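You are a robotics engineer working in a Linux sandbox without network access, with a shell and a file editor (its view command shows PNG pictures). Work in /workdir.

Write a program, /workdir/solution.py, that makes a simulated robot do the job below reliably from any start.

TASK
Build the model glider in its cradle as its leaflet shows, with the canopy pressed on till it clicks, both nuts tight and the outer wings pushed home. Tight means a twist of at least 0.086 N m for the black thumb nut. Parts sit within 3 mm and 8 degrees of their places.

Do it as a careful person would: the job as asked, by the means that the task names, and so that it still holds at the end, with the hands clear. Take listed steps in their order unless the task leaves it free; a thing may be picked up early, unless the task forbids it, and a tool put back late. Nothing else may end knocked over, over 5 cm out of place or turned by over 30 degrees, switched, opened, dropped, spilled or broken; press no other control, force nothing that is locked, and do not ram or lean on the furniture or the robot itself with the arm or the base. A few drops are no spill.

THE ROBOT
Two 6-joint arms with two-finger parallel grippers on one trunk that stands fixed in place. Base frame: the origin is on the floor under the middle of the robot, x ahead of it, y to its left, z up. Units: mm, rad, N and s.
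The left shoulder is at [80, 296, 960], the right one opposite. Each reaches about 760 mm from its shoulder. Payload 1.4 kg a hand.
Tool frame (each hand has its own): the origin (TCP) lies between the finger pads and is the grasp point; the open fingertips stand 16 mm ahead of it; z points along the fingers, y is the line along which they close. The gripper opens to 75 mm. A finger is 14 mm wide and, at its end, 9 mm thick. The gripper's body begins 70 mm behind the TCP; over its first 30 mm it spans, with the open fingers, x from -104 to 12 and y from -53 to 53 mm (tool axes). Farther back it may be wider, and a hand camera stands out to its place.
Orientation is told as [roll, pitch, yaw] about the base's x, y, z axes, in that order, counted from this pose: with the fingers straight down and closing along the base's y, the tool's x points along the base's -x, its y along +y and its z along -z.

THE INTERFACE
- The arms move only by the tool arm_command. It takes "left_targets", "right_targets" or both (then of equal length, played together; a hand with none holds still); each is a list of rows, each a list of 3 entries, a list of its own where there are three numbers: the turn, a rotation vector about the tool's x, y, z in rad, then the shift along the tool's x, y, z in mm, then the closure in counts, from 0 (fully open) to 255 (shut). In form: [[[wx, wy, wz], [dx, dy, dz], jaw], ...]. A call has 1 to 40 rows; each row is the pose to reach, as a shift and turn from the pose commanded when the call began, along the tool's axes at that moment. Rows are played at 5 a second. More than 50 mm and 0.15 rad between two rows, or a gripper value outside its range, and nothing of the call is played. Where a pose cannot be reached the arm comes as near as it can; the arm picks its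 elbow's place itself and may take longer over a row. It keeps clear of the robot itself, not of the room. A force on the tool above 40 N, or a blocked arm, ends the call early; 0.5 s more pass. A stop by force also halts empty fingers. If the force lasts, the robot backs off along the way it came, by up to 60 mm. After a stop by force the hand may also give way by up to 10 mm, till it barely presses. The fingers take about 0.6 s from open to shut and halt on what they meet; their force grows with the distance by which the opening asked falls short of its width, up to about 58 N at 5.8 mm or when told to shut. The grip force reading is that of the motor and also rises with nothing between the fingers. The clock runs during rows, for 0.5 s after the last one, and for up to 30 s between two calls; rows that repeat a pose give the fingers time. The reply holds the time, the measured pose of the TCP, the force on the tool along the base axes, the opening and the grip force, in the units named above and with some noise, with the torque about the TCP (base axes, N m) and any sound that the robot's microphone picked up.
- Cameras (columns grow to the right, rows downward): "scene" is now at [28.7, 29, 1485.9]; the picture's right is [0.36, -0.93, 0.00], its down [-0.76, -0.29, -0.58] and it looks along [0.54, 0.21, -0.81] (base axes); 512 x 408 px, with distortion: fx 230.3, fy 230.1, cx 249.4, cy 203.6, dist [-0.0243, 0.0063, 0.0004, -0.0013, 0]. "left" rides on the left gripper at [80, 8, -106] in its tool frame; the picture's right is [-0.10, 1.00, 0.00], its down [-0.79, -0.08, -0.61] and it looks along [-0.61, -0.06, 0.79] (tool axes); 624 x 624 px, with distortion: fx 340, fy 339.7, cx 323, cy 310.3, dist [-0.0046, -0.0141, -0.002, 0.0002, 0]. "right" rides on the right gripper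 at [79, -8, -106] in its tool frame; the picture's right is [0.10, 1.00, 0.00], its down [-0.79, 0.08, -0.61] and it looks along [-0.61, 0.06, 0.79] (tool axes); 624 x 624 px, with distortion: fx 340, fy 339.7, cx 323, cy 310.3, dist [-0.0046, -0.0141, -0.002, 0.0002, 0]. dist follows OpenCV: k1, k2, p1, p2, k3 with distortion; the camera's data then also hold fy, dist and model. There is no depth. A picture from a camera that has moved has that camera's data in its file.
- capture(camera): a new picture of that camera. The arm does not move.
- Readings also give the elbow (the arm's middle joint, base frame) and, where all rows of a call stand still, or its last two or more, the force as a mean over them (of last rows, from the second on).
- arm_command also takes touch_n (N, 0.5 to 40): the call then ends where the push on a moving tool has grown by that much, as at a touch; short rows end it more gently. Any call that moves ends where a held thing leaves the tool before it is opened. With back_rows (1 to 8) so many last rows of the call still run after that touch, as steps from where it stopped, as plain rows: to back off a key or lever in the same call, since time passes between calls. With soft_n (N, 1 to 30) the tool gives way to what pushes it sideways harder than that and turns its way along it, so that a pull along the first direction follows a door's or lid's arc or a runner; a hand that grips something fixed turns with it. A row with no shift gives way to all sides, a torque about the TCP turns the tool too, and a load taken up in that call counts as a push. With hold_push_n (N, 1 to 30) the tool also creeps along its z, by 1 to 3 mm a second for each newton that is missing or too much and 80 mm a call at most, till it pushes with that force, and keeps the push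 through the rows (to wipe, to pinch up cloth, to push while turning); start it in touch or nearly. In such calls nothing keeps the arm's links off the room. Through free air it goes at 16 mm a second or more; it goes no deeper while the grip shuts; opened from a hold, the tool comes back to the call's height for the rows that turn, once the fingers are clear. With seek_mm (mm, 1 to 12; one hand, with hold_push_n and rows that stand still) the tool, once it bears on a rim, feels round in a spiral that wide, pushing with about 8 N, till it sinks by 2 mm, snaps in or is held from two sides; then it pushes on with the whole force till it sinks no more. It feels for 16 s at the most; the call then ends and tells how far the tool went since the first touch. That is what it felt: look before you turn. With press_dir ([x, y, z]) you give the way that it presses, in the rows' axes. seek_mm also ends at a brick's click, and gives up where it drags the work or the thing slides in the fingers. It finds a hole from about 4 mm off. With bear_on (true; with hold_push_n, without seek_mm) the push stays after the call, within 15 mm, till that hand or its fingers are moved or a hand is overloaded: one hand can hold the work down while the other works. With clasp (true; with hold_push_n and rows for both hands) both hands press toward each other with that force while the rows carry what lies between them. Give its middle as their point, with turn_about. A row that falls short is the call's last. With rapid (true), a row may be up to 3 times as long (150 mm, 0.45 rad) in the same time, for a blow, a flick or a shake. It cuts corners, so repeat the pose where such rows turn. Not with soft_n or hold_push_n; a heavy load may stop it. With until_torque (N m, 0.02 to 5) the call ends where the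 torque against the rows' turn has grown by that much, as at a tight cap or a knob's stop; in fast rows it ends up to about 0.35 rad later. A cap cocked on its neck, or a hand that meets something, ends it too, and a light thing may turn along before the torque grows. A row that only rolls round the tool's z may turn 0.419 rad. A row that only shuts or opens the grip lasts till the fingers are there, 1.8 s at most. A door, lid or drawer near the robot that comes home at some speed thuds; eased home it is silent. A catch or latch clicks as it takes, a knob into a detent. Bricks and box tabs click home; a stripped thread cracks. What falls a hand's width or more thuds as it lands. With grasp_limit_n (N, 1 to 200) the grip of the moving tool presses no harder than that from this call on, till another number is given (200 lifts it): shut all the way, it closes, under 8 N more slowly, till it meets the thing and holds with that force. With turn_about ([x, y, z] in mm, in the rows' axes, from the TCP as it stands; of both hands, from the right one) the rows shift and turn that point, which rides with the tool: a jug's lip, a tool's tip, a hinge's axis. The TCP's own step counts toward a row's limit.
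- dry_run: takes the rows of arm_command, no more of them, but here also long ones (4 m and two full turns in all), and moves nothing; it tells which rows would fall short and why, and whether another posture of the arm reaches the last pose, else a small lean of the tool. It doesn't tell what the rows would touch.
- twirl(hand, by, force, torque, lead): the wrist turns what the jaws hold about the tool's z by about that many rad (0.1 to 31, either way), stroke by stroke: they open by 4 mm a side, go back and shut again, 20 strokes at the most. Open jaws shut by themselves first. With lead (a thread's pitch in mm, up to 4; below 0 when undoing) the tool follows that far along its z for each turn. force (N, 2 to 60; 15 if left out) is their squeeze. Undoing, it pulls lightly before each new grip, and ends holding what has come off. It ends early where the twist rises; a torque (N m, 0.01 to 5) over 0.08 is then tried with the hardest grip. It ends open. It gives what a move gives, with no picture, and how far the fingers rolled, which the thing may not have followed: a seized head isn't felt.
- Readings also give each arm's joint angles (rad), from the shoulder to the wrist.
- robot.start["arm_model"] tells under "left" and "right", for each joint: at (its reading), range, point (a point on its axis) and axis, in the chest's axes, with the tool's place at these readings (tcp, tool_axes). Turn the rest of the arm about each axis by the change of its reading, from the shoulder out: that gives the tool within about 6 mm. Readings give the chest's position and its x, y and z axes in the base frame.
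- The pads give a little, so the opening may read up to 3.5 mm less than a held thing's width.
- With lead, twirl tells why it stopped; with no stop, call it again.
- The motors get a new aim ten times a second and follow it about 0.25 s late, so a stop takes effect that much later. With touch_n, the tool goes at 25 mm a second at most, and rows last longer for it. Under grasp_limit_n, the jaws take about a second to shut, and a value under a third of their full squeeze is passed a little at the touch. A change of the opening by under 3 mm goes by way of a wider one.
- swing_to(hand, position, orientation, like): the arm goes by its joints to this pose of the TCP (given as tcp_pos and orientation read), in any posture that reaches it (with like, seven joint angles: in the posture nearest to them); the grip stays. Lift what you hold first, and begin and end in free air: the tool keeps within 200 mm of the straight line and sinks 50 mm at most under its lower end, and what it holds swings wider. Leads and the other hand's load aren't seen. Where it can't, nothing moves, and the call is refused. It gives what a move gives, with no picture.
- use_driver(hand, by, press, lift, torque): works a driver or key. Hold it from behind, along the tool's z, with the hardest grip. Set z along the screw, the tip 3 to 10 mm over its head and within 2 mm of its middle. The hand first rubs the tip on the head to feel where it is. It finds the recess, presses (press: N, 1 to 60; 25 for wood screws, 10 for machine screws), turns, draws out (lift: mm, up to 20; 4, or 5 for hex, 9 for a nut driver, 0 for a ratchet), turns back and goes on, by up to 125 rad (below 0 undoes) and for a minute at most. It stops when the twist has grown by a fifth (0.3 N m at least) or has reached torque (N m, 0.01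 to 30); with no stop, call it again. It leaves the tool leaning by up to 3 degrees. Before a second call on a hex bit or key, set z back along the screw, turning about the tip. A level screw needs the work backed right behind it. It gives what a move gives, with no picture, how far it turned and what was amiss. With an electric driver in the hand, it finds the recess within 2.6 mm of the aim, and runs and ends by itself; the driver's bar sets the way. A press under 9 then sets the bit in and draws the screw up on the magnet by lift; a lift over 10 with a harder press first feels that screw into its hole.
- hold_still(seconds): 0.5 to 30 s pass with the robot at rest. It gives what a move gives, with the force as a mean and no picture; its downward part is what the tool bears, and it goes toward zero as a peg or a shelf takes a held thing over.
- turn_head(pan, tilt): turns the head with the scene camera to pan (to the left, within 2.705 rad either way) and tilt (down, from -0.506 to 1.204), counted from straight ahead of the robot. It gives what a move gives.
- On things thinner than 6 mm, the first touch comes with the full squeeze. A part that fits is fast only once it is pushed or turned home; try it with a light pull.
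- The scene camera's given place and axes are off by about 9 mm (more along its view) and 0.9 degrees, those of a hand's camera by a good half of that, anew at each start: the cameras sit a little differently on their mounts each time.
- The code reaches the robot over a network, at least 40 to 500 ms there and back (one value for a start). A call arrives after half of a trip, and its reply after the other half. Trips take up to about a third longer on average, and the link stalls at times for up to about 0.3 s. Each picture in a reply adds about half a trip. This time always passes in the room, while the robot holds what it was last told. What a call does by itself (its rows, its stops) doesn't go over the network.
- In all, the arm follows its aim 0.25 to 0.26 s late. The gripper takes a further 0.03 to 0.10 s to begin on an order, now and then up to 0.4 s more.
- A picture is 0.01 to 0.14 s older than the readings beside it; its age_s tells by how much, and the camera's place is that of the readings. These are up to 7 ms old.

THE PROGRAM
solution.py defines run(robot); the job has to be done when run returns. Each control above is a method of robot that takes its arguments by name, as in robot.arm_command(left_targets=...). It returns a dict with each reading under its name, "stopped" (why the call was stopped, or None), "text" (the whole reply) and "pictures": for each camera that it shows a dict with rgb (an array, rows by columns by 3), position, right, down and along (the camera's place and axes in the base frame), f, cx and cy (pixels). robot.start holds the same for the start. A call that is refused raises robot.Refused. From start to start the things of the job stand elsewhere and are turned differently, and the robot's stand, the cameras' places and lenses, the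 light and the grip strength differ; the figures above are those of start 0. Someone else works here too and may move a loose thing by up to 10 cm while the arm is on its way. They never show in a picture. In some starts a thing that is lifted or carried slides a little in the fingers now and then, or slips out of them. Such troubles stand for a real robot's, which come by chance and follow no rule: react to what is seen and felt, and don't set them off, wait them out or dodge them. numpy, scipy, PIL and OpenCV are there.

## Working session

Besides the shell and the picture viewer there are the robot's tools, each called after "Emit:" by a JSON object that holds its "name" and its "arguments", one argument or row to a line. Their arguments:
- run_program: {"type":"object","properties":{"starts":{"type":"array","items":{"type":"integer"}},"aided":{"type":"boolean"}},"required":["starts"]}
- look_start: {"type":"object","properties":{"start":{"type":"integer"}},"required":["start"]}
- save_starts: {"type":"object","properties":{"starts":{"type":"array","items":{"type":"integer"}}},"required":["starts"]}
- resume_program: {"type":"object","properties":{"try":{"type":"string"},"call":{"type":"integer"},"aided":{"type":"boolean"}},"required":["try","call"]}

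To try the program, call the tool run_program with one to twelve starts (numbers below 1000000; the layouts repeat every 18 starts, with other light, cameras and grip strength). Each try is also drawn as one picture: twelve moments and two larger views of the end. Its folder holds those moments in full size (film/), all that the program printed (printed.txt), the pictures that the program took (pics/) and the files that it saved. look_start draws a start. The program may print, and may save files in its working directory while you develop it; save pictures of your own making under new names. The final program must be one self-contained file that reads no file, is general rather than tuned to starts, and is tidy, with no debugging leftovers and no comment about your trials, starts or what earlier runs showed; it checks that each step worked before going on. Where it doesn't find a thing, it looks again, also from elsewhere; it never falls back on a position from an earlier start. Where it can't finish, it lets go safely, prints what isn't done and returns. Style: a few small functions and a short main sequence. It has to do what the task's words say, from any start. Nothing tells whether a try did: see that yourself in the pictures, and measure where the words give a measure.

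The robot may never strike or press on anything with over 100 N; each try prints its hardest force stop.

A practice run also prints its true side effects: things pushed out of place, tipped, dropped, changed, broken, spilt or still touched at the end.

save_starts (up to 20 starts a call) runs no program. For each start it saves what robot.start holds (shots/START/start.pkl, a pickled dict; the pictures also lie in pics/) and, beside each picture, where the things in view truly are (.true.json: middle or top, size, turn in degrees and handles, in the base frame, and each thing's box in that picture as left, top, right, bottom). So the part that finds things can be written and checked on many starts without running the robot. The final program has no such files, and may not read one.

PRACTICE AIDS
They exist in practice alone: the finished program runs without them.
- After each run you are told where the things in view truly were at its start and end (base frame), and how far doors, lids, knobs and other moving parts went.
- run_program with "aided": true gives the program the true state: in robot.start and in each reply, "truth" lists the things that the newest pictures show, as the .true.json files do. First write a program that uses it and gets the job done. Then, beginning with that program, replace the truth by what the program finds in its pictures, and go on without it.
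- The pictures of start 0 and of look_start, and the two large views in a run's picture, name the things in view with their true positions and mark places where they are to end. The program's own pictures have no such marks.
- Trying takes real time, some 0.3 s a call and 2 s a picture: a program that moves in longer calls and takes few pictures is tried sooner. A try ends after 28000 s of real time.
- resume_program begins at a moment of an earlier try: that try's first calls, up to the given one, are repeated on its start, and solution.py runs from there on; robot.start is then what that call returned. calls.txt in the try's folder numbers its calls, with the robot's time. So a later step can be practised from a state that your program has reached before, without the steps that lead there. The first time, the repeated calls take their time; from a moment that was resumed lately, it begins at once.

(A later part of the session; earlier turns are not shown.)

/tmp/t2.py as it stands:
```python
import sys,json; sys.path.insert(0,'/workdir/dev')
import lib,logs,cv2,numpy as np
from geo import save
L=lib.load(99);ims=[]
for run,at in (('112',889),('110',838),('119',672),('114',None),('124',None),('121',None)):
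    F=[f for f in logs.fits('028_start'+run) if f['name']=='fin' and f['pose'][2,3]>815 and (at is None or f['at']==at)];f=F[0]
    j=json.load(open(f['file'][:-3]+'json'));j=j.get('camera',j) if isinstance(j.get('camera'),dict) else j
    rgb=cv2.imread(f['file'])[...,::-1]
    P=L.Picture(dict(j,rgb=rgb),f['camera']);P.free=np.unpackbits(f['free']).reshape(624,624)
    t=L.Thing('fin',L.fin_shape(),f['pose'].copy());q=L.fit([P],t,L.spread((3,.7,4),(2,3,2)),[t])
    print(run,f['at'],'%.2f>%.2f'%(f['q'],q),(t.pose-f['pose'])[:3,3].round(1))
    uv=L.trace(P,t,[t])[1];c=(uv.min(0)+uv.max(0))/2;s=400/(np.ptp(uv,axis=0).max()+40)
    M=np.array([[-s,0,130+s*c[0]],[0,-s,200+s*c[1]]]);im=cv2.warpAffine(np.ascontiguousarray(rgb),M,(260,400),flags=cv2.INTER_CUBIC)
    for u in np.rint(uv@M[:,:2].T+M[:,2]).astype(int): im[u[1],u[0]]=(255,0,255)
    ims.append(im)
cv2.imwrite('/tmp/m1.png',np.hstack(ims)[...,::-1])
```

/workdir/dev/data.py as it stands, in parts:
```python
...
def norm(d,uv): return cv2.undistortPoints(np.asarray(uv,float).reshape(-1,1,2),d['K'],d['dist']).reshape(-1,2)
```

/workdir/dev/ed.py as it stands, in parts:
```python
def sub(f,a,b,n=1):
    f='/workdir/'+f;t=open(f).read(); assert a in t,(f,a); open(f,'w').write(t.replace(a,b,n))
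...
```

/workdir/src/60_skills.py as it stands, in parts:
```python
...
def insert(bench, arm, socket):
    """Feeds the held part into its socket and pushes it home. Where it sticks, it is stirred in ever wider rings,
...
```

```bash
cd /workdir && sed -n 1,270p src/60_skills.py
```

```text
# ---------------------------------------------------------------- checking by sight

def refit(bench, thing, picture, sigma, least, pivot=None):
    """Fits the thing to the picture, if that bears out at least this share of its outline. Returns the share, or else 0."""
    before = thing.pose
    support = fit([picture], thing, sigma, bench.things, pivot) * getattr(thing, 'dullness', 1)
    show(bench, thing, [picture], before, support)  #dev
    if support < least:
        thing.put(before, thing.parent)
    return support * (support >= least)


def fit_loose(bench, part, picture, shift, turn):
    """Notes just where a loose part lies, with its holder, if the picture shows it about where it was."""
    part.place, slant = part.lying, 0.3 if part.rest is part.upright else 2
    holders = [part.holder] if part.on_holder else []
    for holder in holders:
        holder.put(holder.pose, part)
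    pivot = pose(part.middle, rz(heading(part.pose @ inv(part.rest))))
    found = refit(bench, part, picture, spread((shift, shift, 1.5), (slant, slant, turn)), 0.45, pivot)
    for holder in holders:
        holder.put(part.lying @ holder.place, None)
    return found


def check_loose(bench, arm, part, shift, turn):
    """Notes just where a loose part lies, as this arm sees it. False if the arm had to go elsewhere to see it."""
    here = arm.joints
    for elsewhere in bench.look_around(arm, part.middle, bench.obstacles(part), 2):
        if fit_loose(bench, part, arm.picture, *((4, 4) if elsewhere else (shift, turn))):
            if elsewhere:
                bench.travel(arm, here)
            return not elsewhere
        if bench.spot(arm.picture, part, SURE):
            raise Trouble(f'the {part.name} lies elsewhere')
    part.forget()
    raise Trouble(f'the {part.name} is not where it was')


def chain(body):
    """The body and all that it sits on, from the bottom up."""
    return chain(body.parent) + [body] if body else []


def check_body(bench, body, picture, near):
    """Notes just where the body stands, and what it sits on, as this arm sees them around a point. False if it does not show."""
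    base, *parts = chain(body)
    for thing in (base, *parts):
        thing.place = thing.anchor
    seen = refit(bench, base, picture, spread(1.8, 0.3), 0.3, pose(near))
    if seen < 0.55:
        seen = refit(bench, base, picture, spread((5, 5, 3), (0.3, 0.3, 0.8)), max(seen + 0.15, 0.45), pose(near)) or seen
    for part in parts:
        roll = 2.5 if part is not body and body.name == 'wing centre' else 0.6
        seen = refit(bench, part, picture, spread((0.5, 0.5, 0.3), (roll, 0.15, 50 / part.shape.radius)), 0.35, part.pose)
    return seen > 0


def check_heading(bench, plate, picture):
    """Notes how far a plate is turned within the play of its stud and pin."""
    for _ in range(2):
        check_body(bench, plate.body, picture, plate.middle)
        refit(bench, plate, picture, spread(0.5, (0.3, 0.3, 1.5)), 0.45)
        plate.place = plate.anchor = plate.seat @ pose(turn=rz(heading(plate.place)))
    say('HEADING', plate.name, '%.1f' % np.degrees(heading(plate.place)), loud=True)  #dev


def check_held(bench, arm, picture, steady=False):
    """Notes just how the part sits in the fingers, where it may have slid or swung. False if the picture should show it there and does not."""
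    part, closing = arm.load, arm.pose[:3, 1]
    level = unit(np.cross(closing, UP))
    pivot = pose(apply(arm.pose, (0, 0, 10)), np.c_[level, closing, np.cross(level, closing)])
    part.place, start = part.anchor, arm.pose @ part.anchor
    support, likely = refit(bench, part, picture, spread((1.1, 0.5, 1.1), (1.2, 1.5, 1)), 0.33, pivot), part.place
    swings = (0, 0.25, -0.25, 0.5, -0.5, 0.8, -0.8) if part.shape.radius > 40 else (0,)
    for sink, swing in product((0, 10, 20), swings) if not support else [(0, 0)] * (support < 0.7 and not steady):
        part.put(pivot @ pose(turn=ry(swing)) @ inv(pivot) @ raised(start, -sink), arm)
        better = refit(bench, part, picture, spread((2 + part.shape.radius / 30, 0.7, 4), (part.roll, 8, 2)), max(support + 0.18, 0.55), pivot)
        if better:
            support, likely, part.anchor = better, part.place, part.place
    part.place = likely
    hidden = picture.shows(apply(part.pose, part.shape.skin), bench.obstacles(part)).mean() < 0.15
    picture.cover([part])
    return support > 0 or hidden


def check_seat(bench, part):
    """Looks, if need be from several sides, whether the part sits at its seat. If not, notes where it is."""
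    arm, before = bench.nearest_arm(part.middle), part.place
    seat = min(raised(part.seat, -THREAD * ('nut' in part.name)) @ part.turns, key=lambda seat: separation(seat, before))
    for _ in bench.look_around(arm, part.middle, [], 3):
        part.place = seat
        check_body(bench, part.body, arm.picture, part.middle)
        seen = refit(bench, part, arm.picture, spread(0.6 + 2.5 * abs(part.way), 1.5), 0.45)
        offset = to_step(inv(seat) @ part.place)
        say('SEATED?', part.name, '%.2f' % seen, fmt(offset * (1, 1, 1, 57, 57, 57)), loud=True)  #dev
        if seen and norm(offset[:3]) < 2.2 and norm(offset[3:]) < 0.07:
            part.place = part.anchor = seat @ pose(turn=rz(offset[5]))
            return
    part.place = before
    if not refit(bench, part, arm.picture, spread(5, 6), 0.55):
        part.forget()
    elif not (part.hole is not None and norm((part.place @ part.hole - seat @ part.hole)[:2, 3]) < 3):
        part.put(part.pose, None)
        part.rest = part.pose
    raise Trouble(f'the {part.name} is not at its seat')


# ---------------------------------------------------------------- taking and placing

DOWNWARD = np.array([0.0, 0, -1])


def lift(arm):
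    """Raises the hand straight up, or, at the end of its reach, from the shoulder."""
    start = arm.pose
    try:
        for height in (8, 30):
            arm.line_to(raised(start, height), 6)
            note('lift', arm, raised(start, height))  #dev
    except OutOfReach:
        arm.follow([arm.joints - (0, 0.06, 0, 0, 0, 0)])


def draw_out(arm):
    """Lifts the held part. If it sticks in its socket, it is first eased and drawn out of that."""
    if arm.load.engaged:
        arm.play([arm.joints])
        if not arm.load.way[2]:
            arm.line_to(pose(arm.load.entry[2]) @ arm.pose, 6)
    lift(arm)


def straddle(bench, part, arm, grip):
    """Brings the open fingers, by sight, round the part where it lies."""
    bench.travel(arm, arm.solve(raised(part.lying @ grip.tool, 50)))
    in_view = check_loose(bench, arm, part, 4, 4)
    if hindrance(arm, part, grip, part.lying, LIFT, bench.obstacles(part)) == np.inf:
        raise Trouble(f'there is no room to take the {part.name} that way')
    part.grips = [other._replace(cost=other.cost + 0.8 * (separation(other.tool, grip.tool) < 12)) for other in part.grips]
    arm.open_to(grip.width + ROOM + 4)
    arm.poise(raised(part.pose @ grip.tool, 18), DOWNWARD, 1.5, 2)
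    if in_view and not check_loose(bench, arm, part, 1.5, 1.5):
        arm.poise(raised(part.pose @ grip.tool, 18), DOWNWARD, 1.5, 2)
    arm.open_to(grip.width + ROOM)
    arm.poise(part.pose @ grip.tool, DOWNWARD, 0.7, 4)


def grasp(bench, part, arm, grip):
    """Shuts the fingers on the part where it lies."""
    straddle(bench, part, arm, grip)
    arm.open_to(grip.width - part.squeeze)
    note('shut %.1f' % grip.width, arm, part.pose @ grip.tool)  #dev
    if not (arm.holds and -5 < arm.width - grip.width < 2):
        part.forget()
        raise Trouble(f'the fingers missed the {part.name}')
    if not part.engaged:
        part.origin = Site(part.lying, part.rest)
    off_centre = apply(inv(arm.pose), (part.pose @ grip.tool)[:3, 3])[1]
    part.put(pose(-off_centre * arm.pose[:3, 1]) @ part.pose, arm)
    arm.load, part.anchor, part.grasped = part, part.place, part.place


def take(bench, part, arm, grip):
    grasp(bench, part, arm, grip)
    draw_out(arm)
    if not check_held(bench, arm, arm.look()):
        raise Trouble(f'the {part.name} does not sit in the fingers as it should')


def outlook(bench, arm, tool, body, near):
    """The joints, for the tool somewhere above that pose, from which the camera sees the most of the body around a point."""
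    points = np.vstack([apply(thing.pose, thing.shape.points[thing.shape.colour != '']) for thing in chain(body)])
    weights, picture, views = np.exp(-0.5 * (norm(points - near, axis=1) / 40) ** 2), copy(arm.picture), []
    for shift in product((0, -35, 35, -70, 70), (0, -35, 35, -70, 70), (25, 55, 85)):
        picture.camera = pose(shift) @ tool @ arm.mount
        views.append((norm(shift) / 300 - np.average(picture.shows(points), weights=weights), shift))
    for _, shift in sorted(views):
        joints = arm.solve(pose(shift) @ tool)
        if leeway(joints) > 0.04 and bench.clearance(arm, joints) > 10:
            say('outlook', shift, '%.2f' % _)  #dev
            return joints
    return arm.solve(raised(tool, 25))


def bring(bench, arm, socket):
    """Brings the held part, by sight, to just before its socket."""
    part, near = arm.load, socket.pose[:3, 3]
    bench.travel(arm, outlook(bench, arm, socket.tool(arm, socket.depth + 12), socket.body, near))
    if not check_held(bench, arm, arm.look()) or part.slid and not can_bring(bench, arm, socket.pose, LIFT):
        raise Trouble(f'the {part.name} has slid in the fingers')
    if not check_body(bench, socket.body, arm.picture, near):
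        raise Trouble(f'the {socket.body.name} does not show in its place')
    above = [arm.solve(socket.tool(arm, socket.depth + 12, (0, 0, height))) for height in (25, 15, 5)]
    bench.travel(arm, max(above, key=lambda joints: min(leeway(joints), 0.03)))
    arm.line_to(socket.tool(arm, socket.depth + 12))


def unload(arm, body):
    """Leaves the held part to the body, or to the table, and takes the strain off the arm."""
    arm.load.put(arm.load.pose, body)
    arm.load = None
    arm.play([arm.joints])


def let_go(arm, body):
    if arm.load:
        unload(arm, body)
    arm.open_to(arm.width + 3 + ROOM)
    note('open', arm)  #dev
    lift(arm)
    arm.open_to(75)


def balance(bench, arm):
    """Opens the fingers by steps, so that the tall part settles between them, until it stands without leaning on one."""
    part, width = arm.load, arm.width
    held_at, site = apply(inv(part.place), (0, 0, 11)), part.lying
    unload(arm, None)
    for _ in range(5):
        arm.open_to(width + 4.5)
        arm.open_to(width + 12)
        part.place = site
        refit(bench, part, arm.look(), spread(1.5, (4, 1, 3)), 0.4, site)
        aside = apply(inv(arm.pose) @ part.pose, held_at)[1]
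        say('BALANCE %.1f' % aside, loud=True)  #dev
        if abs(aside) < 4:
            return
        arm.line_to(arm.pose @ pose((0, -1.5 * np.sign(aside), 0)))


def watch(bench, arm, socket, footing, steady):
    """Looks at the held part and at its socket, whose base stands about at this footing.
    Returns how far the part has yet to go in, how it is off to the side, and whether it is as good as in line."""
    base = chain(socket.body)[0]
    base.place = footing
    seen = check_held(bench, arm, arm.look(), steady)
    refit(bench, base, arm.picture, spread(0.9, 0.05), 0.5, socket.pose)
    offset = (arm.load.pose - socket.pose)[:3, 3]
    left, aside = -offset @ socket.inward, offset - socket.inward * (offset @ socket.inward)
    turned = norm(to_step(inv(socket.pose) @ arm.load.pose)[3:])
    return left, aside, seen and left > -7 and turned < 0.3 and norm(aside) < 8 and not (steady and abs(aside[2]) > 4.5)


def insert(bench, arm, socket):
    """Feeds the held part into its socket and pushes it home. Where it sticks, it is stirred in ever wider rings,
    the widest along the camera's line of sight, about the place where it last sank. False if it does not go in."""
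    sideways = unit(np.cross(socket.inward, socket.pose[:3, 3] - arm.picture.eye))
    axes, footing = np.array([0.85 * sideways, 1.2 * np.cross(sideways, socket.inward)]), chain(socket.body)[0].place
    centre = socket.tool(arm, socket.depth + 7)
    arm.stir(centre, axes)
    trim, least, stalls, target, drift, home, inside = pose((centre - arm.pose)[:3, 3]), np.inf, 0, 0, 0, False, False
    note('trim', arm, centre)  #dev
    while stalls < 8:
        left, aside, in_line = watch(bench, arm, socket, footing, inside)
        if left < min(least - 2, socket.depth + (1.5 if stalls else -1.5)):
            target = aside
        least, stalls = (left, 0) if left < least - 1.2 else (least, stalls + 1)
        say('PECK', arm.load.name, fmt(aside), 'st', stalls, 'left %.1f' % left, '' if in_line else 'ASTRAY', loud=True)  #dev
        if not in_line:
            break
        home = left < (min(2.5 + 0.5 * stalls, 4.5, socket.depth / 2) if socket.push else 0.4 * socket.depth)
        inside = home or left < socket.depth - 4
        if home and (stalls > 1 or not socket.push or arm.clicked):
            break
        drift = np.clip(drift * (stalls > 0) + 0.7 * (target - aside) * (left < socket.depth + 1.5), -5, 5)
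        push = np.interp(stalls, (0, 1), (4.5, socket.push)) if home else 4.5 if inside else 3.5 + 0.2 * stalls
        centre = socket.tool(arm, left - push, aside if inside else target + drift)
        arm.stir(trim @ centre, axes * (1.2 + 0.55 * stalls * (not home)))
        note('stir', arm, centre)  #dev
```

```bash
cd /workdir && sed -n 271,520p src/60_skills.py; cat src/70_main.py
```

```text
    if not home:
        draw_out(arm)
    return home


def put_in(bench, arm, socket):
    """Puts the held part into the socket."""
    for _ in range(3):
        bring(bench, arm, socket)
        if insert(bench, arm, socket):
            return
    raise Trouble(f'the {arm.load.name} does not go in')


def stand_in_slot(bench, arm, site):
    """Puts the held fin into that slot of its holder."""
    fin = arm.load
    slot = min((pose(), pose(SPARE_SLOT)), key=lambda slot: separation(fin.holder.pose @ slot, site.pose))
    fin.holder.anchor = fin.holder.place
    put_in(bench, arm, Socket(fin.holder, slot, fin.depth, DOWNWARD, 0))
    let_go(arm, None)
    fin.place = fin.holder.pose @ slot
    fin.holder.place = fin.lying @ inv(slot)


def lower(bench, arm, site):
    """Lowers the held part until it touches down at the site. If it has swung too far for that, the touch turns it back."""
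    part = arm.load
    as_held = not part.slid or can_bring(bench, arm, site.pose, LIFT)
    tool = site.pose @ inv(part.place if as_held else part.grasped)
    droop = np.subtract(*(apply(where, part.shape.corners)[:, 2].min() for where in (site.pose, tool @ part.place)))
    bench.travel(arm, arm.solve(raised(tool, 35 + max(droop, 0))))
    check_held(bench, arm, arm.look())
    part.place = part.place if as_held else part.grasped
    with suppress(Blocked):
        arm.poise(raised(site.pose @ inv(part.place), 3), DOWNWARD, 0.8)
        arm.line_to(raised(site.pose @ inv(part.place), -1))


def set_down(bench, arm, site):
    """Sets the held part down, on the table or on its holder."""
    part = arm.load
    part.rest = site.rest
    if part.name == 'fin' and part.on_holder:
        stand_in_slot(bench, arm, site)
    else:
        lower(bench, arm, site)
        if part.name == 'pod':
            balance(bench, arm)
        let_go(arm, None)
    check_loose(bench, arm, part, 2, 2)


def nudge(bench, part, arm, grip, goal):
    """Slides a holder a little way, by the part that stands in it."""
    shift, in_holder = (goal - part.pose)[:3, 3] * (1, 1, 0), inv(part.lying) @ part.holder.pose
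    grasp(bench, part, arm, grip)
    for tool in [pose(share * shift) @ arm.pose for share in np.linspace(0, 1, 5)[1:]]:
        arm.line_to(tool)
    let_go(arm, None)
    part.holder.place = part.lying @ in_holder
    check_loose(bench, arm, part, 2, 3)


def poke(bench, plate, poses):
    """Pushes the tailplane through these poses, with the shut fingers on its leading edge."""
    arm, tools = plan_poke(bench, plate, poses)
    bench.travel(arm, arm.solve(raised(tools[0], 50)))
    arm.open_to(0)
    arm.poise(tools[0], DOWNWARD, 1.5, 2)
    arm.glide(tools[1:])
    note('poked', arm, tools[-1])  #dev
    arm.line_to(pose(-8 * poses[-1][:3, 0]) @ tools[-1])
    lift(arm)
    arm.open_to(75)
    return arm


def wrench(bench, plate, plan):
    """Turns the tailplane on its rails, with one finger at its leading edge and one at its trailing edge."""
    _, arm, grip, end = plan
    say('WRENCH', arm.name, '%.1f' % _, fmt(to_step(grip.tool @ pose(turn=DOWN)) * (1, 1, 1, 57, 57, 57), 0), fmt(to_step(inv(plate.pose) @ end), 2), loud=True)  #dev
    straddle(bench, plate, arm, grip)
    start, step = plate.pose, to_step(inv(plate.pose) @ end)
    tools = [pose(turn=rz(angle)) @ grip.tool for angle in np.sign(step[5]) * np.arange(0, 1, 0.04)]
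    slack = sum(gaps(hand_at(arm, start @ tool, 75), [plate], 1)[1] > 0 for tool in tools[:15])
    arm.glide([*(start @ tool for tool in tools[1:slack]), *(start @ from_step(share * step) @ tools[slack] for share in np.linspace(0, 1, 20))])
    note('wrenched %d' % slack, arm, end @ tools[slack])  #dev
    arm.glide([end @ tool for tool in tools[slack::-1]])
    lift(arm)


def turn_on_rails(bench, plate, goal):
    """Turns the tailplane, where it lies too far off to be grasped, until it is at the goal."""
    plate.origin, way = Site(plate.lying, plate.rest), np.sign(heading(inv(plate.lying) @ goal))
    for _ in range(5):
        if way * heading(inv(plate.lying) @ goal) < 0.1:
            return
        plan = plan_wrench(bench, plate, goal)
        if plan:
            wrench(bench, plate, plan)
            arm, plate.place = plan.arm, plan.goal
        else:
            rail = pose((0, 20 * way, 0))
            poses = [plate.lying @ rail @ pose(turn=rz(way * angle)) @ inv(rail) for angle in np.linspace(0, 0.25, 15)]
            arm, plate.place = poke(bench, plate, poses), poses[-1]
        check_loose(bench, arm, plate, 5, 8)
        say('WRENCHED', fmt(to_step(inv(goal) @ plate.pose), 2), loud=True)  #dev


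def check_askew(bench, plate):
    """Notes how the tailplane hangs on its stud, where it leans on the pin until it drops home."""
    arm, middle = bench.nearest_arm(plate.goal[:3, 3]), plate.goal[:3, 3]
    leans = [TAIL_HOLE @ pose((0, 0, 4), rz(angle) @ ry(-0.1) @ rx(-0.2 * np.tanh(angle / 0.4))) @ inv(TAIL_HOLE) for angle in np.arange(-1.4, 1.5, 0.2)]
    for _ in bench.look_around(arm, middle, [], 3):
        plate.forget()
        check_body(bench, plate.body, arm.picture, middle)
        finds = []
        for lean in (pose(), *leans):
            plate.put(plate.goal @ lean, plate.body)
            finds.append((fit([arm.picture], plate, spread((1, 1, 2), (5, 4, 7)), bench.things, plate.pose @ TAIL_HOLE), plate.place))
        plate.place = max(finds, key=lambda find: find[0])[1]
        if refit(bench, plate, arm.picture, spread(1, 2), 0.55):
            say('TWIST', '%.2f' % max(find[0] for find in finds), fmt(to_step(inv(plate.seat) @ plate.place) * (1, 1, 1, 57, 57, 57), 0), loud=True)  #dev
            return
    plate.forget()
    raise Trouble(f'the {plate.name} is not on its stud')


def press(bench, plate, start, end):
    """Twists the tailplane between these angles, with the fingertips on top of it, so that it drops onto the pin."""
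    _, arm, grip, _ = plan_press(bench, plate, start, end)
    say('PRESS', arm.name, fmt(to_step(grip.tool @ pose(turn=DOWN)) * (1, 1, 1, 57, 57, 57), 0), loud=True)  #dev
    bench.travel(arm, arm.solve(raised(plate.goal @ swivel(start) @ grip.tool, 45)))
    check_body(bench, plate.body, arm.look(), plate.middle)
    arm.open_to(grip.width + ROOM)
    arm.poise(raised(plate.goal @ swivel(start) @ grip.tool, PIN + 4), DOWNWARD, 1.5, 2)
    for angle in np.linspace(start, end, 5):
        arm.stir(raised(plate.goal @ swivel(angle) @ grip.tool, -1.5), np.eye(3)[:2] * 2.2, 2 * DOWNWARD)
        note('twist %.2f' % angle, arm)  #dev
    arm.play([arm.joints])
    lift(arm)
    arm.open_to(75)


def twist_home(bench, plate):
    """Brings the tailplane round its stud and down over its pin."""
    for _ in range(6):
        check_askew(bench, plate)
        if separation(plate.place, plate.seat, 30) < 2.8:
            return
        start = heading(plate.place)
        end = np.copysign(0.12, -start)
        if abs(start) > 0.22:
            poke(bench, plate, [plate.goal @ swivel(angle) for angle in np.linspace(start, end, 38)])
        else:
            press(bench, plate, start, end)


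def swing(arm, arc, end):
    """Turns the open hand round a nut, to that pose of the arc."""
    start, step = np.argmin([separation(tool, arm.pose) for tool in arc]), max(1, len(arc) // 8)
    arm.glide([*(raised(arc[k], 4.5) for k in range(start, end, step if end > start else -step)), raised(arc[end], 1.5), arc[end]], 110)
    for _ in range(2):
        if separation(arm.pose, arc[end], 30) > 2:
            arm.line_to(arc[end])
    if separation(arm.pose, arc[end], 30) > 6:
        raise Trouble(f'the {arm.name} hand has caught on something')


def reach_for(bench, nut, arm, stroke):
    """Brings the open fingers round the nut on its stud. Returns how far it has yet to go down."""
    easiest = stroke[leeway(arm.solve_roughly(raised(nut.goal @ stroke, 40))).argmax()]
    bench.travel(arm, arm.solve(raised(nut.goal @ easiest, 35)))
    check_body(bench, nut.body, arm.look(), nut.goal[:3, 3])
    if not refit(bench, nut, arm.picture, spread((0.7, 0.7, 4), 1), 0.35):
        nut.forget()
        raise Trouble(f'the {nut.name} is not on its stud')
    arm.open_to(28)
    arm.poise(raised(nut.goal @ easiest, 2 - THREAD), DOWNWARD, 1, 2)
    return np.clip(nut.place[2, 3] - nut.seat[2, 3] + THREAD, 0, THREAD)


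def turn_nut(nut, arm, arc, sink=0, **options):
    """Takes the nut at the arc's start and turns it toward the arc's end. Returns the turns, and False if a twist ended them."""
    swing(arm, arc, 0)
    arm.open_to(0)
    note('shut', arm, arc[0])  #dev
    if not 14 < arm.width < 19:
        raise Trouble(f'the fingers missed the {nut.name}')
    before = arm.pose
    ran_on = arm.glide(raised(arc[[*range(1, len(arc)), -1]], -sink), **options)
    turns = heading(before @ inv(arm.pose)) / (2 * np.pi)
    note('turned %.2f %d' % (turns, not ran_on), arm, arc[-1])  #dev
    arm.open_to(27)
    return turns, ran_on


def leave_nut(arm, arc):
    swing(arm, raised(arc, 1.5), leeway(arm.solve_roughly(raised(arc, 40))).argmax())
    let_go(arm, None)


def tighten(bench, nut):
    """Turns the nut down its stud, stroke by stroke, until it has thrice withstood a good twist."""
    arm, stroke = plan_strokes(bench, nut)
    slack, total, stops = reach_for(bench, nut, arm, stroke), 0, 0
    say('stroke', arm.name, len(stroke), fmt(to_step(stroke[0])), 'slack %.1f' % slack, loud=True)  #dev
    while stops < 3:
        if total > slack + 4.5:
            raise Trouble(f'the {nut.name} does not come tight')
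        arc = raised(nut.goal @ stroke, 0.5 * max(slack - total, 0) - THREAD)
        options = dict(stride=17, until_torque=0.25) if stops else dict(sink=2 * (slack - total > 3), until_torque=0.15)
        turns, ran_on = turn_nut(nut, arm, arc, **options)
        total, stops = total + turns, 0 if ran_on else 1 if turns > 0.1 else stops + 1
    say('turned %.2f' % total, loud=True)  #dev
    leave_nut(arm, arc)
    nut.place = raised(nut.seat, -THREAD)
    check_heading(bench, bench.parts[nut.clamps], arm.look())


def ease(bench, nut):
    """Undoes the nut by about half a turn."""
    arm, stroke = plan_strokes(bench, nut)
    reach_for(bench, nut, arm, stroke)
    arc = raised(nut.goal @ stroke[::-1], -THREAD)
    for _ in range(1 + 20 // len(arc)):
        turn_nut(nut, arm, arc, stride=17)
    leave_nut(arm, arc)


def set_straight(bench, plate):
    """Turns the wing centre square, while it is loose on its stud and pin, by pushing on its leading edge with the open fingers."""
    _, arm, grip, _ = plan_squaring(bench, plate)
    bench.travel(arm, arm.solve(raised(plate.goal @ grip.tool, 45)))
    check_body(bench, plate.body, arm.look(), plate.middle)
    arm.open_to(grip.width + ROOM)
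    tool = grip.tool
    for _ in range(4):
        arm.poise(plate.goal @ tool, DOWNWARD, 1.5, 2)
        arm.stir(plate.goal @ pose((10, 0, 0)) @ tool, 1.2 * np.eye(3)[1:])
        note('squared', arm, plate.goal @ pose((7, 0, 0)) @ tool)  #dev
        arm.line_to(plate.goal @ tool)
        check_heading(bench, plate, arm.look())
        if abs(heading(plate.place)) < 0.008:
            break
        tool = pose(turn=rz(-0.6 * heading(plate.place))) @ tool
    lift(arm)
    arm.open_to(75)
# ---------------------------------------------------------------- the job

def shift_to_reach(bench, part, in_the_way=False):
    """Moves the part elsewhere, if it is in the way or cannot go to its seat well from where it lies. False if it stays."""
    plan = plan_stopover(bench, part, in_the_way)
    if plan: say('STOPOVER', part.name, plan.arm and plan.arm.name, '%.1f' % plan.cost, fmt(to_step(inv(part.pose) @ plan.goal if not plan.arm else plan.goal), 1), loud=True)  #dev
    if plan and not plan.arm:
        with suppress(OutOfReach):
            turn_on_rails(bench, part, plan.goal)
    elif plan and part.name == 'fin' and separation(plan.goal, part.pose) < 60:
        nudge(bench, part, plan.arm, plan.grip, plan.goal)
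    elif plan:
        take(bench, part, plan.arm, plan.grip)
        set_down(bench, plan.arm, Site(plan.goal, pose((0, 0, TABLE)) if part.holder and part.name != 'fin' else part.upright))
    return plan is not None


def find_way(bench, part):
    """A plan that takes the part to its seat. If need be, the part or a neighbour of it is moved first."""
    def plan_way():
        return best_plan(bench.arms, part, part.lying, part.goal @ part.seatings, part.entry, bench.obstacles(part))

    plan = plan_way()
    if (not plan or plan.cost > AWKWARD) and shift_to_reach(bench, part):
        plan = plan_way()
    if plan:
        return plan
    neighbours = [other for other in bench.parts.values() if other is not part and other.parent is None and other.place is not None and not other.holder]
    for other in sorted(neighbours, key=lambda other: min(norm(other.middle - where[:3, 3]) for where in (part.pose, part.goal)))[:2]:
        if hinders(bench, other, part) and shift_to_reach(bench, other, in_the_way=True):
            break
    else:
        part.forget()
    raise Trouble(f'neither arm can bring the {part.name} to its seat')


def put_on(bench, part):
    """Takes the part and puts it on the glider."""
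    plan = find_way(bench, part)
    arm, seating = plan.arm, inv(part.goal) @ plan.goal
    say('PLAN', part.name, plan.arm.name, '%.1f' % plan.cost, fmt(to_step(plan.grip.tool @ pose(turn=DOWN)) * (1, 1, 1, 57, 57, 57), 0), 'askew %.2f' % heading(seating) if seating[2, 3] > 1 else '', loud=True)  #dev
    take(bench, part, arm, plan.grip)
    arm.clicked = False
    put_in(bench, arm, Socket(part.body, part.seat @ seating, part.depth - seating[2, 3], part.way, part.push * (seating[2, 3] < 1)))
    if part.name == 'canopy' and not arm.clicked:
        part.push += 4
        raise Trouble('the canopy has not clicked')
    let_go(arm, part.body)
    part.place = part.seat @ seating


def fasten(bench, nut):
    """Tightens the nut. If that clamps the wing centre askew, eases the nut, sets the centre straight and tightens anew."""
    plate = bench.parts[nut.clamps]
    tighten(bench, nut)
    for _ in range(2):
        if plate.name == 'wing centre' and abs(heading(plate.place)) > 0.014:
            ease(bench, nut)
            with suppress(OutOfReach):
                set_straight(bench, plate)
            tighten(bench, nut)


def assemble(bench, part):
    """Mounts the part, and checks that it sits."""
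    if part.parent is None:
        put_on(bench, part)
    if 'nut' in part.name:
        fasten(bench, part)
    if part.name == 'tailplane':
        twist_home(bench, part)
    check_seat(bench, part)


def free_hands(bench):
    """Puts back what a hand still holds, and takes the hands off the work."""
    for arm in bench.arms:
        if not arm.holds:
            arm.lose_load()
        if arm.load:
            draw_out(arm)
            set_down(bench, arm, arm.load.origin)
        elif arm.jaw:
            let_go(arm, None)


def find_again(bench, part):
    """Looks for a lost part: at its seat, if it has been in hand, and then all over the table."""
    if part.grasped is not None:
        part.put(part.goal, part.body)
        with suppress(Trouble):
            check_seat(bench, part)
    if part.place is None:
        bench.survey([part])


def persist(step, bench, part, tries):
    """Does a step. After a trouble, frees the hands, looks for the part if need be, and tries anew."""
    for _ in range(tries):
        try:
            free_hands(bench)
            if part.place is None:
                find_again(bench, part)
            return step(bench, part)
        except Trouble as trouble:
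            say('TROUBLE', part.name, trouble, loud=True)  #dev
            last = trouble
            if 'could not be found' in str(trouble):
                break
    raise last


def get_ready(bench):
    """Finds the cradle and the parts, and moves those parts that would be hard to get at later."""
    bench.find_cradle()
    for arm in bench.arms:
        arm.renew_aim()
    for arm in bench.arms:
        bench.calibrate(arm)
    bench.survey(list(bench.parts.values()))
    bench.stand_place = bench.parts['fin'].holder.pose
    snapshot(bench, 'surveyed')  #dev
    for name in ('battery', 'weight', 'canopy', 'wing nut', 'tail nut', 'pod', 'fin', 'tailplane'):
        with suppress(Trouble):
            persist(shift_to_reach, bench, bench.parts[name], 3)


def withdraw(bench):
    """Parks the arms. A part that will not go back to where it was is laid on the table."""
    for _ in range(4):
        with suppress(Trouble):
            free_hands(bench)
            for arm in bench.arms:
                bench.travel_alone(arm, bench.parking(arm))
            return
        for part in (arm.load for arm in bench.arms if arm.load):
            for spot in free_spots(bench, part)[:1]:
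                part.origin = Site(*2 * [pose(spot) @ part.standing(part.pose[:3, :3])])


def run(robot):
    bench = Bench(robot)
    to_do = list(bench.parts.values())
    try:
        get_ready(bench)
        while to_do:
            persist(assemble, bench, to_do[0], 10)
            snapshot(bench, to_do[0].name)  #dev
            to_do.pop(0)
    except Trouble as trouble:
        print(f'Stopped, as {trouble}. Not done:', ', '.join(part.name for part in to_do))
        say('STOPPED', trouble, loud=True)  #dev
    withdraw(bench)
```

```bash
cd /workdir && export OMP_NUM_THREADS=1 && sed -i "s/('119',672)/('119',None)/" /tmp/t2.py && python3 /tmp/t2.py; cat dev/finerr.py; cat dev/mock.py | head -70
```

```text
112 889 0.75>0.67 [-0.2  0.   2.3]
110 838 0.73>0.76 [-1.5  0.4  4. ]
119 673 0.64>0.64 [-2.  -0.  -2.7]
114 685 0.74>0.64 [ 0.1 -0.  -0. ]
124 645 0.71>0.67 [ 0.4  0.1 -0.1]
121 695 0.75>0.75 [ 1.9 -0.   2.5]
"""finerr.py RUN name: error of the fitted part relative to the fitted fuselage, against truth, at the first peck on the glider"""
import sys,pickle,glob,re,numpy as np
sys.path.insert(0,'/workdir/dev')
name=sys.argv[2]
C={'fin':(10.1,0,22.4),'pod':(3.7,0,29)}[name]
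for d in sorted(glob.glob('/workdir/runs/%s_start*'%sys.argv[1])):
    D=pickle.load(open(d+'/log.pkl','rb'));T={e['n']:e['rep'].get('truth') for e in D['log']}
    L=open(d+'/notes.txt').read().split('\n')
    pl=[int(l.split()[0]) for l in L if ' PLAN '+name in l]
    if not pl: continue
    pk=[int(l.split()[0]) for l in L if 'PECK '+name in l and int(l.split()[0])>pl[0]]
    fus=[t for n in range(pl[0]+30) for t in T.get(n) or [] if t['name'].endswith('fuselage')][-1]['centre']
    out=[]
    for f in D['fits']:
        if f['name']==name and pl[0]<f['at']<=(pk[0] if pk else 0) and f['q']>0.3:
            t=[t for t in T.get(f['at']) or [] if name in t['name'] and 'holder' not in t['name']]
            if t:
                F=f['scene']['fuselage'];e=(f['pose']@(*C,1))[:3]-(F@(59,0,27,1))[:3]-(np.array(t[0]['centre'])-fus)
                out.append('(%.1f %.1f %.1f)'%tuple(e))
    plan=[l for l in L if ' PLAN '+name in l][0].split(name)[1][:-3]
    print(d.split('start')[1],plan,' '.join(out[:7]),'pecks',len(pk))
"""mock.py "layouts": runs the main sequence on a contact-free, picture-free mock robot"""
import sys,time,pickle,types,traceback; sys.path.insert(0,'/workdir/dev')
import p1,numpy as np
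from scipy.spatial.transform import Rotation as R
L=p1.L;L.fmt=lambda v,n=1:'['+' '.join('%.*f'%(n,x) for x in v)+']'
OUT=[]
def say(*a,loud=False):
    if a[0] in('TROUBLE','SKIP','STOPOVER','WRENCH','POKE','PRESS') : OUT.append(' '.join(map(str,a[:5 if a[0]=='STOPOVER' else 9])))
    if a[0]=='PLAN' and float(a[3])>6: OUT.append(' '.join(map(str,a[1:])))
    if a[0]=='stroke': OUT.append('st %s%s'%a[1:3])
L.say=say;L.fit=lambda *a,**k:1.0;L.STATE=1
def look(s):
    s.picture=copy.copy(PIC);s.picture.camera=s.pose@s.mount;return s.picture
import copy;PIC=L.Picture(pickle.load(open("/workdir/shots/0/start.pkl","rb"))["pictures"]["left"],np.eye(4));PIC.cover=lambda t:None;PIC.free[400:]=0;L.Arm.look=look

L.insert=lambda b,arm,s:(arm.stir(s.tool(arm,s.depth),np.eye(3)[:2]*5),arm.line_to(s.tool(arm,0)),True)[2];L.FRICTION*=0
_take=L.grasp
def take(b,p,a,g): b.robot.w=g.width-1;_take(b,p,a,g);b.robot.w=16.5
L.grasp=take
class Fake:
    def __init__(s,B): s.B=B;s.cmd={a.name:a.shoulder@L.forward(a.joints) for a in B.arms};s.w=16.5;s.rows=s.calls=s.turn=0
    def arm_command(s,rapid=False,until_torque=None,**k):
        (key,rows),=k.items();h=key.split('_')[0];arm=s.B.arms[h=='right'];T0=prev=s.cmd[h];s.calls+=1;s.rows+=len(rows);stop=None
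        for w,d,j in rows:
            T=T0@L.from_step(np.r_[d,w]);st=L.to_step(L.inv(prev)@T);f=3 if rapid else 1
            assert np.linalg.norm(st[:3])<50*f and np.linalg.norm(st[3:])<.15*f,'row too long'
            if L.leeway(L.inverse(L.inv(arm.shoulder)@T))<0: OUT.append('LIMIT')
            prev=T
            if until_torque:
                s.turn+=1
                if s.turn%60>56: stop='torque grew';break
        s.cmd[h]=T
        return {'text':'','stopped':stop,h+'_tcp_pos':T[:3,3],h+'_orientation':R.from_matrix(T[:3,:3]@L.DOWN).as_euler('xyz'),h+'_width':s.w if 75*(1-j/255)<s.w-1.5 else 75*(1-j/255),h+'_wrist_force':[0]*3,h+'_ft_torque':[0]*3}
L.Arm.clicked=property(lambda s:True,lambda s,v:None);L.Arm.renew_aim=lambda s:None;Fake.Refused=KeyError;L.print=lambda *a:OUT.append(' '.join(a))
def ck(b,p):
    p.n=getattr(p,'n',0)+1
    if p.n==2: p.place=p.seat@L.raised(L.swivel(0.1),5)
    if p.n==3: p.place=p.seat
L.check_askew=ck
_B=L.Bench
for s in eval(sys.argv[1]):
    L.Bench=_B;B=p1.bench(s);B.robot=F=Fake(B);OUT.clear();t0=time.time();L.Bench=lambda r:B
    for a in B.arms: a.robot=F
    B.find_cradle=lambda:0;B.calibrate=lambda a:0;B.survey=lambda w:len(w)>1 or (_ for _ in ()).throw(L.Trouble('survey'))
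    try: L.run(F)
    except Exception: OUT.append(traceback.format_exc()[-600:])
    print(s,'%.0fs %d calls'%(time.time()-t0,F.calls),' | '.join(OUT),flush=True)
```

View /tmp/m1.png

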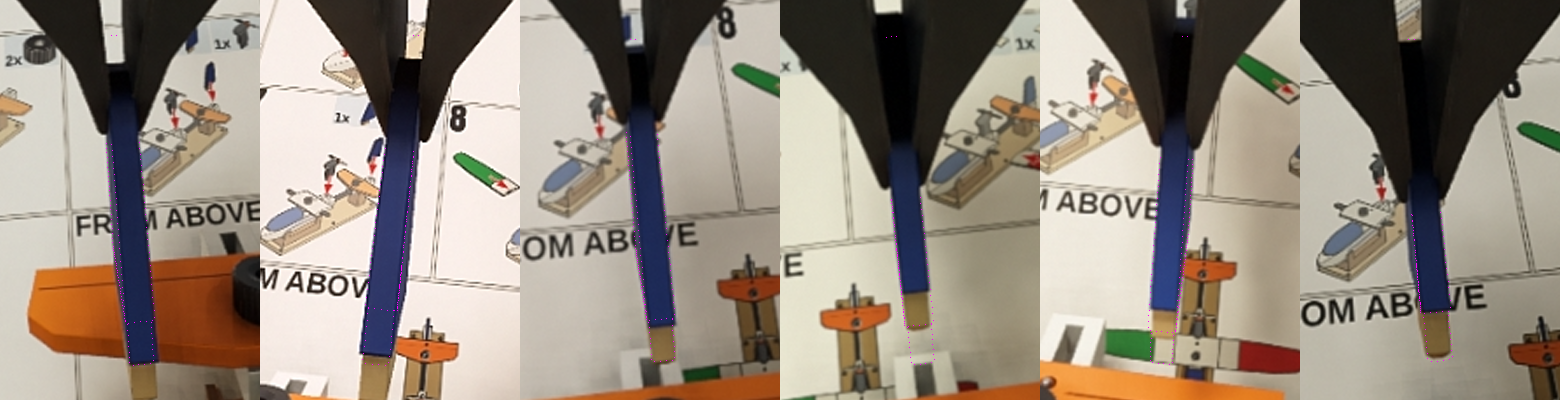

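```bash
cd /workdir && export OMP_NUM_THREADS=1 && python3 dev/finerr.py 028 fin; (python3 dev/mock.py "range(0,18,2)" > /tmp/mock0.txt 2>&1 &) ; (python3 dev/mock.py "range(1,18,2)" > /tmp/mock1.txt 2>&1 &)
```

```text
110  right 2.2 [4 -0 49 0 -55 0]  (5.7 -2.0 0.6) (6.7 -1.2 2.7) (6.0 -0.8 3.3) (5.0 -1.9 0.7) (5.2 1.3 2.3) pecks 123
112  left 1.9 [5 -0 51 0 -45 0]  (-0.3 2.7 1.6) (0.3 2.6 3.7) (2.0 1.3 4.5) (3.3 0.1 5.0) (4.3 1.7 5.0) pecks 33
114  left 1.5 [1 -0 38 0 -40 0]  (-1.4 -0.8 -1.9) (-1.3 -0.9 -5.1) (-1.4 -1.7 -5.4) (0.5 -0.8 -8.1) (1.8 1.2 -7.6) pecks 8
116  left 4.4 [1 0 55 0 -60 0]  (-7.9 0.4 -0.1) (-6.1 -0.9 -2.0) (-5.3 1.2 -3.1) (-5.9 1.2 -2.4) (-5.2 1.2 -0.1) (-1.5 1.3 0.2) (0.4 1.2 0.2) pecks 44
119  left 4.0 [-1 0 51 0 -45 0]  (-0.4 2.4 1.9) (-0.1 2.3 3.9) (-0.2 1.7 4.0) (2.6 -1.0 3.1) (1.6 -1.0 2.6) (-2.0 2.8 4.0) (-1.3 3.0 7.1) pecks 38
121  left 1.8 [-0 -0 37 0 -50 0]  (-1.2 2.2 -1.3) (-3.0 2.0 -2.7) (-2.1 0.5 -3.4) (-0.2 2.1 -2.4) (-2.4 -0.4 -2.1) pecks 10
124  right 2.2 [1 0 52 0 -35 0]  (3.3 -0.6 -3.9) (2.3 -2.1 -4.8) (0.8 -2.6 -4.8) (0.7 -2.6 -4.8) (0.7 -3.6 -6.1) (-0.9 0.2 -3.8) (-0.5 0.3 -5.3) pecks 8
```

```bash
cd /workdir && export OMP_NUM_THREADS=1 && cat dev/lib.py dev/ed.py dev/logs.py && python3 - <<'E'
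import sys; sys.path.insert(0,'dev')
from ed import sub
sub('30_vision',"np.clip(np.ceil(2.5 * np.percentile(norm(shift[:, :6] * sigma, axis=1), 80)), 5, 40)","np.clip(np.ceil(2.5 * np.percentile(norm(shift[:, :6] * sigma, axis=1), 97)), 5, 40)")
E
python3 /tmp/t2.py
```

```text
"""loads src/*.py into one namespace; ~numbers in the models are parameters"""
import glob,re,numpy as np,types
import os
def text(files=None):
    return '\n\n'.join(open(f).read() for f in sorted(glob.glob(os.environ.get('SRC','/workdir/src')+'/*.py')) if files is None or int(f.split('/')[-1][:2])<=files).replace('~~','@@')
def clean(t): return re.sub(r'~(-?\d)',r'\1',t)
def load(files=None):
    m=types.ModuleType('sol');m.note=m.show=m.say=m.snapshot=lambda *a,**k:None;exec(compile(clean(text(files)),'sol.py','exec'),vars(m));return m
def shot(d):
    import cv2
    K=d['K'];return dict(rgb=cv2.imread(d['file'])[...,::-1].copy(),f=K[0,0],fy=K[1,1],cx=K[0,2],cy=K[1,2],dist=d['dist'])
def overlay(L,p,things,scene,scale=3,crop=None,pad=10,flip=True):
    import cv2
    im=cv2.resize(p.rgb.astype('u1'),None,fx=scale,fy=scale,interpolation=cv2.INTER_CUBIC);U=[np.zeros((0,2))]
    for t in things:
        uv=L.trace(p,t,scene)[1];U.append(uv)
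        for u in np.rint((uv+.5)*scale-.5).astype(int): im[u[1],u[0]]=(255,0,255);im[u[1]-1,u[0]]=(255,255,255)
    U=np.vstack(U)
    if crop is None: crop=[*np.clip(U.min(0)-pad,0,600),*np.clip(U.max(0)+pad,20,624)] if len(U) else [0,0,624,624]
    im=im[int(crop[1]*scale):int(crop[3]*scale),int(crop[0]*scale):int(crop[2]*scale)]
    return im[::-1,::-1].copy() if flip else im
def sub(f,a,b,n=1):
    f='/workdir/'+f;t=open(f).read(); assert a in t,(f,a); open(f,'w').write(t.replace(a,b,n))
def fn(f,name,new):
    """replace a top-level function, or a method if the new text is indented"""
    import re
    f='/workdir/'+f;t=open(f).read();ind='    ' if new.startswith('    ') else ''
    m=re.search(r'^%sdef %s\(.*?(?=\n+%s\S|\n+\S|\Z)'%(ind,name,ind),t,re.S|re.M);assert m,name
    open(f,'w').write(t[:m.start()]+new.rstrip('\n')+t[m.end():]+('' if t[m.end():] else '\n'))
"""pictures and fits of dev runs"""
import sys,pickle,glob,cv2,numpy as np
sys.path.insert(0,'/workdir/dev')
import lib
from geo import save
def fits(run):
    run='/workdir/runs/'+run;D=pickle.load(open(run+'/log.pkl','rb'))
    P={int(f.split('/')[-1].split('_')[0]):f for f in glob.glob(run+'/pics/*.png')}
    shots=[l for l in D['log'] if l['pics']];files=[P[k] for k in sorted(P) if k>0][-len(shots):]
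    S={l['n']:(f,list(l['pics'].values())[0]) for l,f in zip(shots,files)}
    for f in D['fits']: f['file'],f['shot']=S[f['call']]
    return D['fits']
def picture(L,f):
    p=L.Picture(dict(f['shot'],rgb=cv2.imread(f['file'])[...,::-1].copy()),f['camera']);p.free=np.unpackbits(f['free'])[:p.free.size].reshape(p.free.shape).copy();return p
def ortho(p,T,O,u,v,ur,vr,s=6,grid=10,label=''):
    A,B=np.meshgrid(np.arange(ur[0],ur[1],1/s),np.arange(vr[1],vr[0],-1/s))
    X=np.array(O)+A[...,None]*np.array(u)+B[...,None]*np.array(v)
    im=cv2.remap(p.rgb.astype('u1'),p.project(X@T[:3,:3].T+T[:3,3]).astype('f4'),None,cv2.INTER_CUBIC)
    for a in range(int(np.ceil(ur[0]/grid))*grid,int(ur[1]),grid):
        x=int(round((a-ur[0])*s));cv2.putText(im,str(a),(x-10,im.shape[0]-4),0,0.38,(0,255,255))
        for b in range(int(np.ceil(vr[0]/grid))*grid,int(vr[1]),grid): cv2.drawMarker(im,(x,int(round((vr[1]-b)*s))),(255,0,255),cv2.MARKER_CROSS,4)
    for b in range(int(np.ceil(vr[0]/grid))*grid,int(vr[1]),grid): cv2.putText(im,str(b),(0,int((vr[1]-b)*s)+4),0,0.38,(0,255,255))
    cv2.putText(im,label,(30,12),0,0.45,(255,255,0));return im
112 889 0.75>0.67 [-0.2  0.   2.3]
110 838 0.73>0.76 [-1.5  0.4  4. ]
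119 673 0.64>0.64 [-2.  -0.  -2.7]
114 685 0.74>0.64 [ 0.1 -0.  -0. ]
124 645 0.71>0.67 [ 0.4  0.1 -0.1]
121 695 0.75>0.75 [ 1.9 -0.   2.5]Traceback (most recent call last):
  File "<stdin>", line 3, in <module>
  File "/workdir/dev/ed.py", line 2, in sub
    f='/workdir/'+f;t=open(f).read(); assert a in t,(f,a); open(f,'w').write(t.replace(a,b,n))
                      ~~~~^^^
FileNotFoundError: [Errno 2] No such file or directory: '/workdir/30_vision'
```

```bash
cd /workdir && export OMP_NUM_THREADS=1 && python3 - <<'E'
import sys; sys.path.insert(0,'dev')
from ed import sub
sub('src/30_vision.py',"np.percentile(norm(shift[:, :6] * sigma, axis=1), 80)","np.percentile(norm(shift[:, :6] * sigma, axis=1), 97)")
E
python3 /tmp/t2.py; cat dev/harness.py; cat /tmp/mock0.txt /tmp/mock1.txt | cut -c1-400
```

```text
112 889 0.75>0.67 [-0.2 -0.   2.3]
110 838 0.73>0.76 [-2.1  0.3  4.4]
119 673 0.64>0.55 [ 1.4 -0.1  3.1]
114 685 0.74>0.64 [ 0.1 -0.  -0. ]
124 645 0.71>0.69 [ 0.4  0.  -0.2]
121 695 0.75>0.76 [ 2.  -0.   2.4]
# ---- development harness (appended by dev/build.py)
import pickle, traceback, time, base64
LOG, TEXT, PICS, CALLS = [], [], [], [0]; cv2.setNumThreads(1)
def fmt(v, n=1): return '[' + ' '.join('%.*f' % (n, x) for x in v) + ']'
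def say(*a, loud=False):
    s = '%d ' % CALLS[0] + ' '.join(map(str, a)); TEXT.append(s)
    if loud: TEXT[-1] += ' !!'
    if 'END' in s or 'Traceback' in s: print(s)
def note(tag, arm, goal=None):
    s = ''
    if goal is not None:
        s = 'err %s rot %s' % (fmt(arm.pose[:3, 3] - goal[:3, 3]), fmt(np.degrees(Rotation.from_matrix(arm.pose[:3, :3] @ goal[:3, :3].T).as_rotvec())))
    say(tag, arm.name[0], 'z%.1f' % arm.pose[2, 3], s, 'lag', fmt((forward(arm.aim) - forward(arm.joints))[:3, 3]), 'F', fmt(arm.force, 0), 'T', fmt(arm.torque, 2), 'dj', fmt((arm.aim - arm.joints) * 1000, 0), 'w%.1f' % arm.width)
def show(bench, thing, pictures, before, support):
    p = pictures[-1]; now = thing.pose; c = thing.shape.middle
    say('FIT', thing.name, 'q%.2f' % support, 'at', fmt(now[:3, 3]), fmt(np.degrees(Rotation.from_matrix(now[:3, :3]).as_rotvec())), 'moved', fmt(apply(now, c) - apply(before, c)), fmt(np.degrees(Rotation.from_matrix(now[:3, :3] @ before[:3, :3].T).as_rotvec())))
    scene = [t for t in bench.things if t.name != thing.name] + [thing]
    uv = [trace(p, t, scene)[1] for t in scene if t.rides_on(thing)]
    PICS.append(dict(call=p.shot['call'], at=CALLS[0], name=thing.name, uv=np.vstack(uv).astype('f4'), q=support, camera=p.camera, pose=now, before=before, joints=getattr(p, 'joints', None), free=np.packbits(p.free), scene={t.name: t.pose for t in scene}))
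class Recorder:
    def __init__(s, robot): s.r, s.start, s.Refused = robot, robot.start, robot.Refused
    def __getattr__(s, name):
        def call(**kw):
            rep = getattr(s.r, name)(**kw); CALLS[0] += 1
            for p in rep.get('pictures', {}).values(): p['call'] = CALLS[0]
            LOG.append(dict(n=CALLS[0], name=name, kw=kw, rep={k: v for k, v in rep.items() if k not in ('pictures', 'arm_model')}, pics={c: {k: v for k, v in p.items() if k != 'rgb'} for c, p in rep.get('pictures', {}).items()}))
            odd = [l for l in rep['text'].split('\n') if not re.match(r'time|left_|right_|chest|head pan|taken|(left|right) joints allow|truth', l)]
            if odd or rep.get('stopped'): say('  >>', name, rep.get('stopped'), '|', ' '.join(odd)[:400])
            return rep
        return call
def snapshot(bench, tag):
    things = {t.name: (t.place, t.parent.name if t.parent else None) for t in bench.things}
    arms = {a.name: {k: v for k, v in vars(a).items() if isinstance(v, (np.ndarray, int, float)) or k == 'sightings'} for a in bench.arms}
    pickle.dump(dict(things=things, arms=arms, call=CALLS[0]), open('state_%s.pkl' % tag.replace(' ', '_'), 'wb')); say('STATE', tag, 't=%.0f cpu=%.0f' % (time.time() - T0, time.process_time())); flush()
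def restore(robot, state):
    start = robot.start
    robot.start = dict(BLANK); bench = Bench(robot); robot.start = start
    every = {t.name: t for t in [bench.cradle, *bench.arms, *bench.parts.values(), *[p.holder for p in bench.parts.values() if p.holder]]}
    for a in bench.arms:
        vars(a).update(state['arms'][a.name])
        for side, finger in a.fingers.items(): finger.place = pose((0, side * a.width / 2, 0))
    for n, (place, parent) in state['things'].items():
        every[n].place, every[n].parent = place, every.get(parent)
        if parent in ('left', 'right'): every[parent].load = every[n]
    bench.fixtures = fixtures(bench.cradle); CALLS[0] = state['call']
    return bench
BLANK = {h + k: v for h in ('left', 'right') for k, v in (('_orientation', [0, 0, 0]), ('_tcp_pos', [350, 0, 980]), ('_width', 75), ('_ft_torque', [0, 0, 0]), ('_wrist_force', [0, 0, 0]))}
BLANK['text'] = ''
BLANK['pictures'] = {h: dict(position=[0, 0, 0], right=[1, 0, 0], down=[0, 1, 0], along=[0, 0, 1]) for h in ('left', 'right')}
main = run
def run(robot):
    global T0
    T0 = time.time(); robot = Recorder(robot)
    for p in robot.start.get('pictures', {}).values(): p['call'] = 0
    try:
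        experiment(restore(robot, pickle.loads(base64.b64decode(STATE))) if STATE else Bench(robot)) if experiment else main(robot)
    except Exception:
        say(traceback.format_exc()[-900:], loud=True)
    finally:
        say('END t=%.0f cpu=%.0f' % (time.time() - T0, time.process_time()), loud=True); flush(); pickle.dump(dict(log=LOG, fits=PICS, start={k: {c: {a: b for a, b in p.items() if a != 'rgb'} for c, p in v.items()} if k == 'pictures' else v for k, v in robot.start.items()}), open('log.pkl', 'wb'))
def flush(): open('notes.txt', 'w').write('\n'.join(TEXT) + '\n')
```

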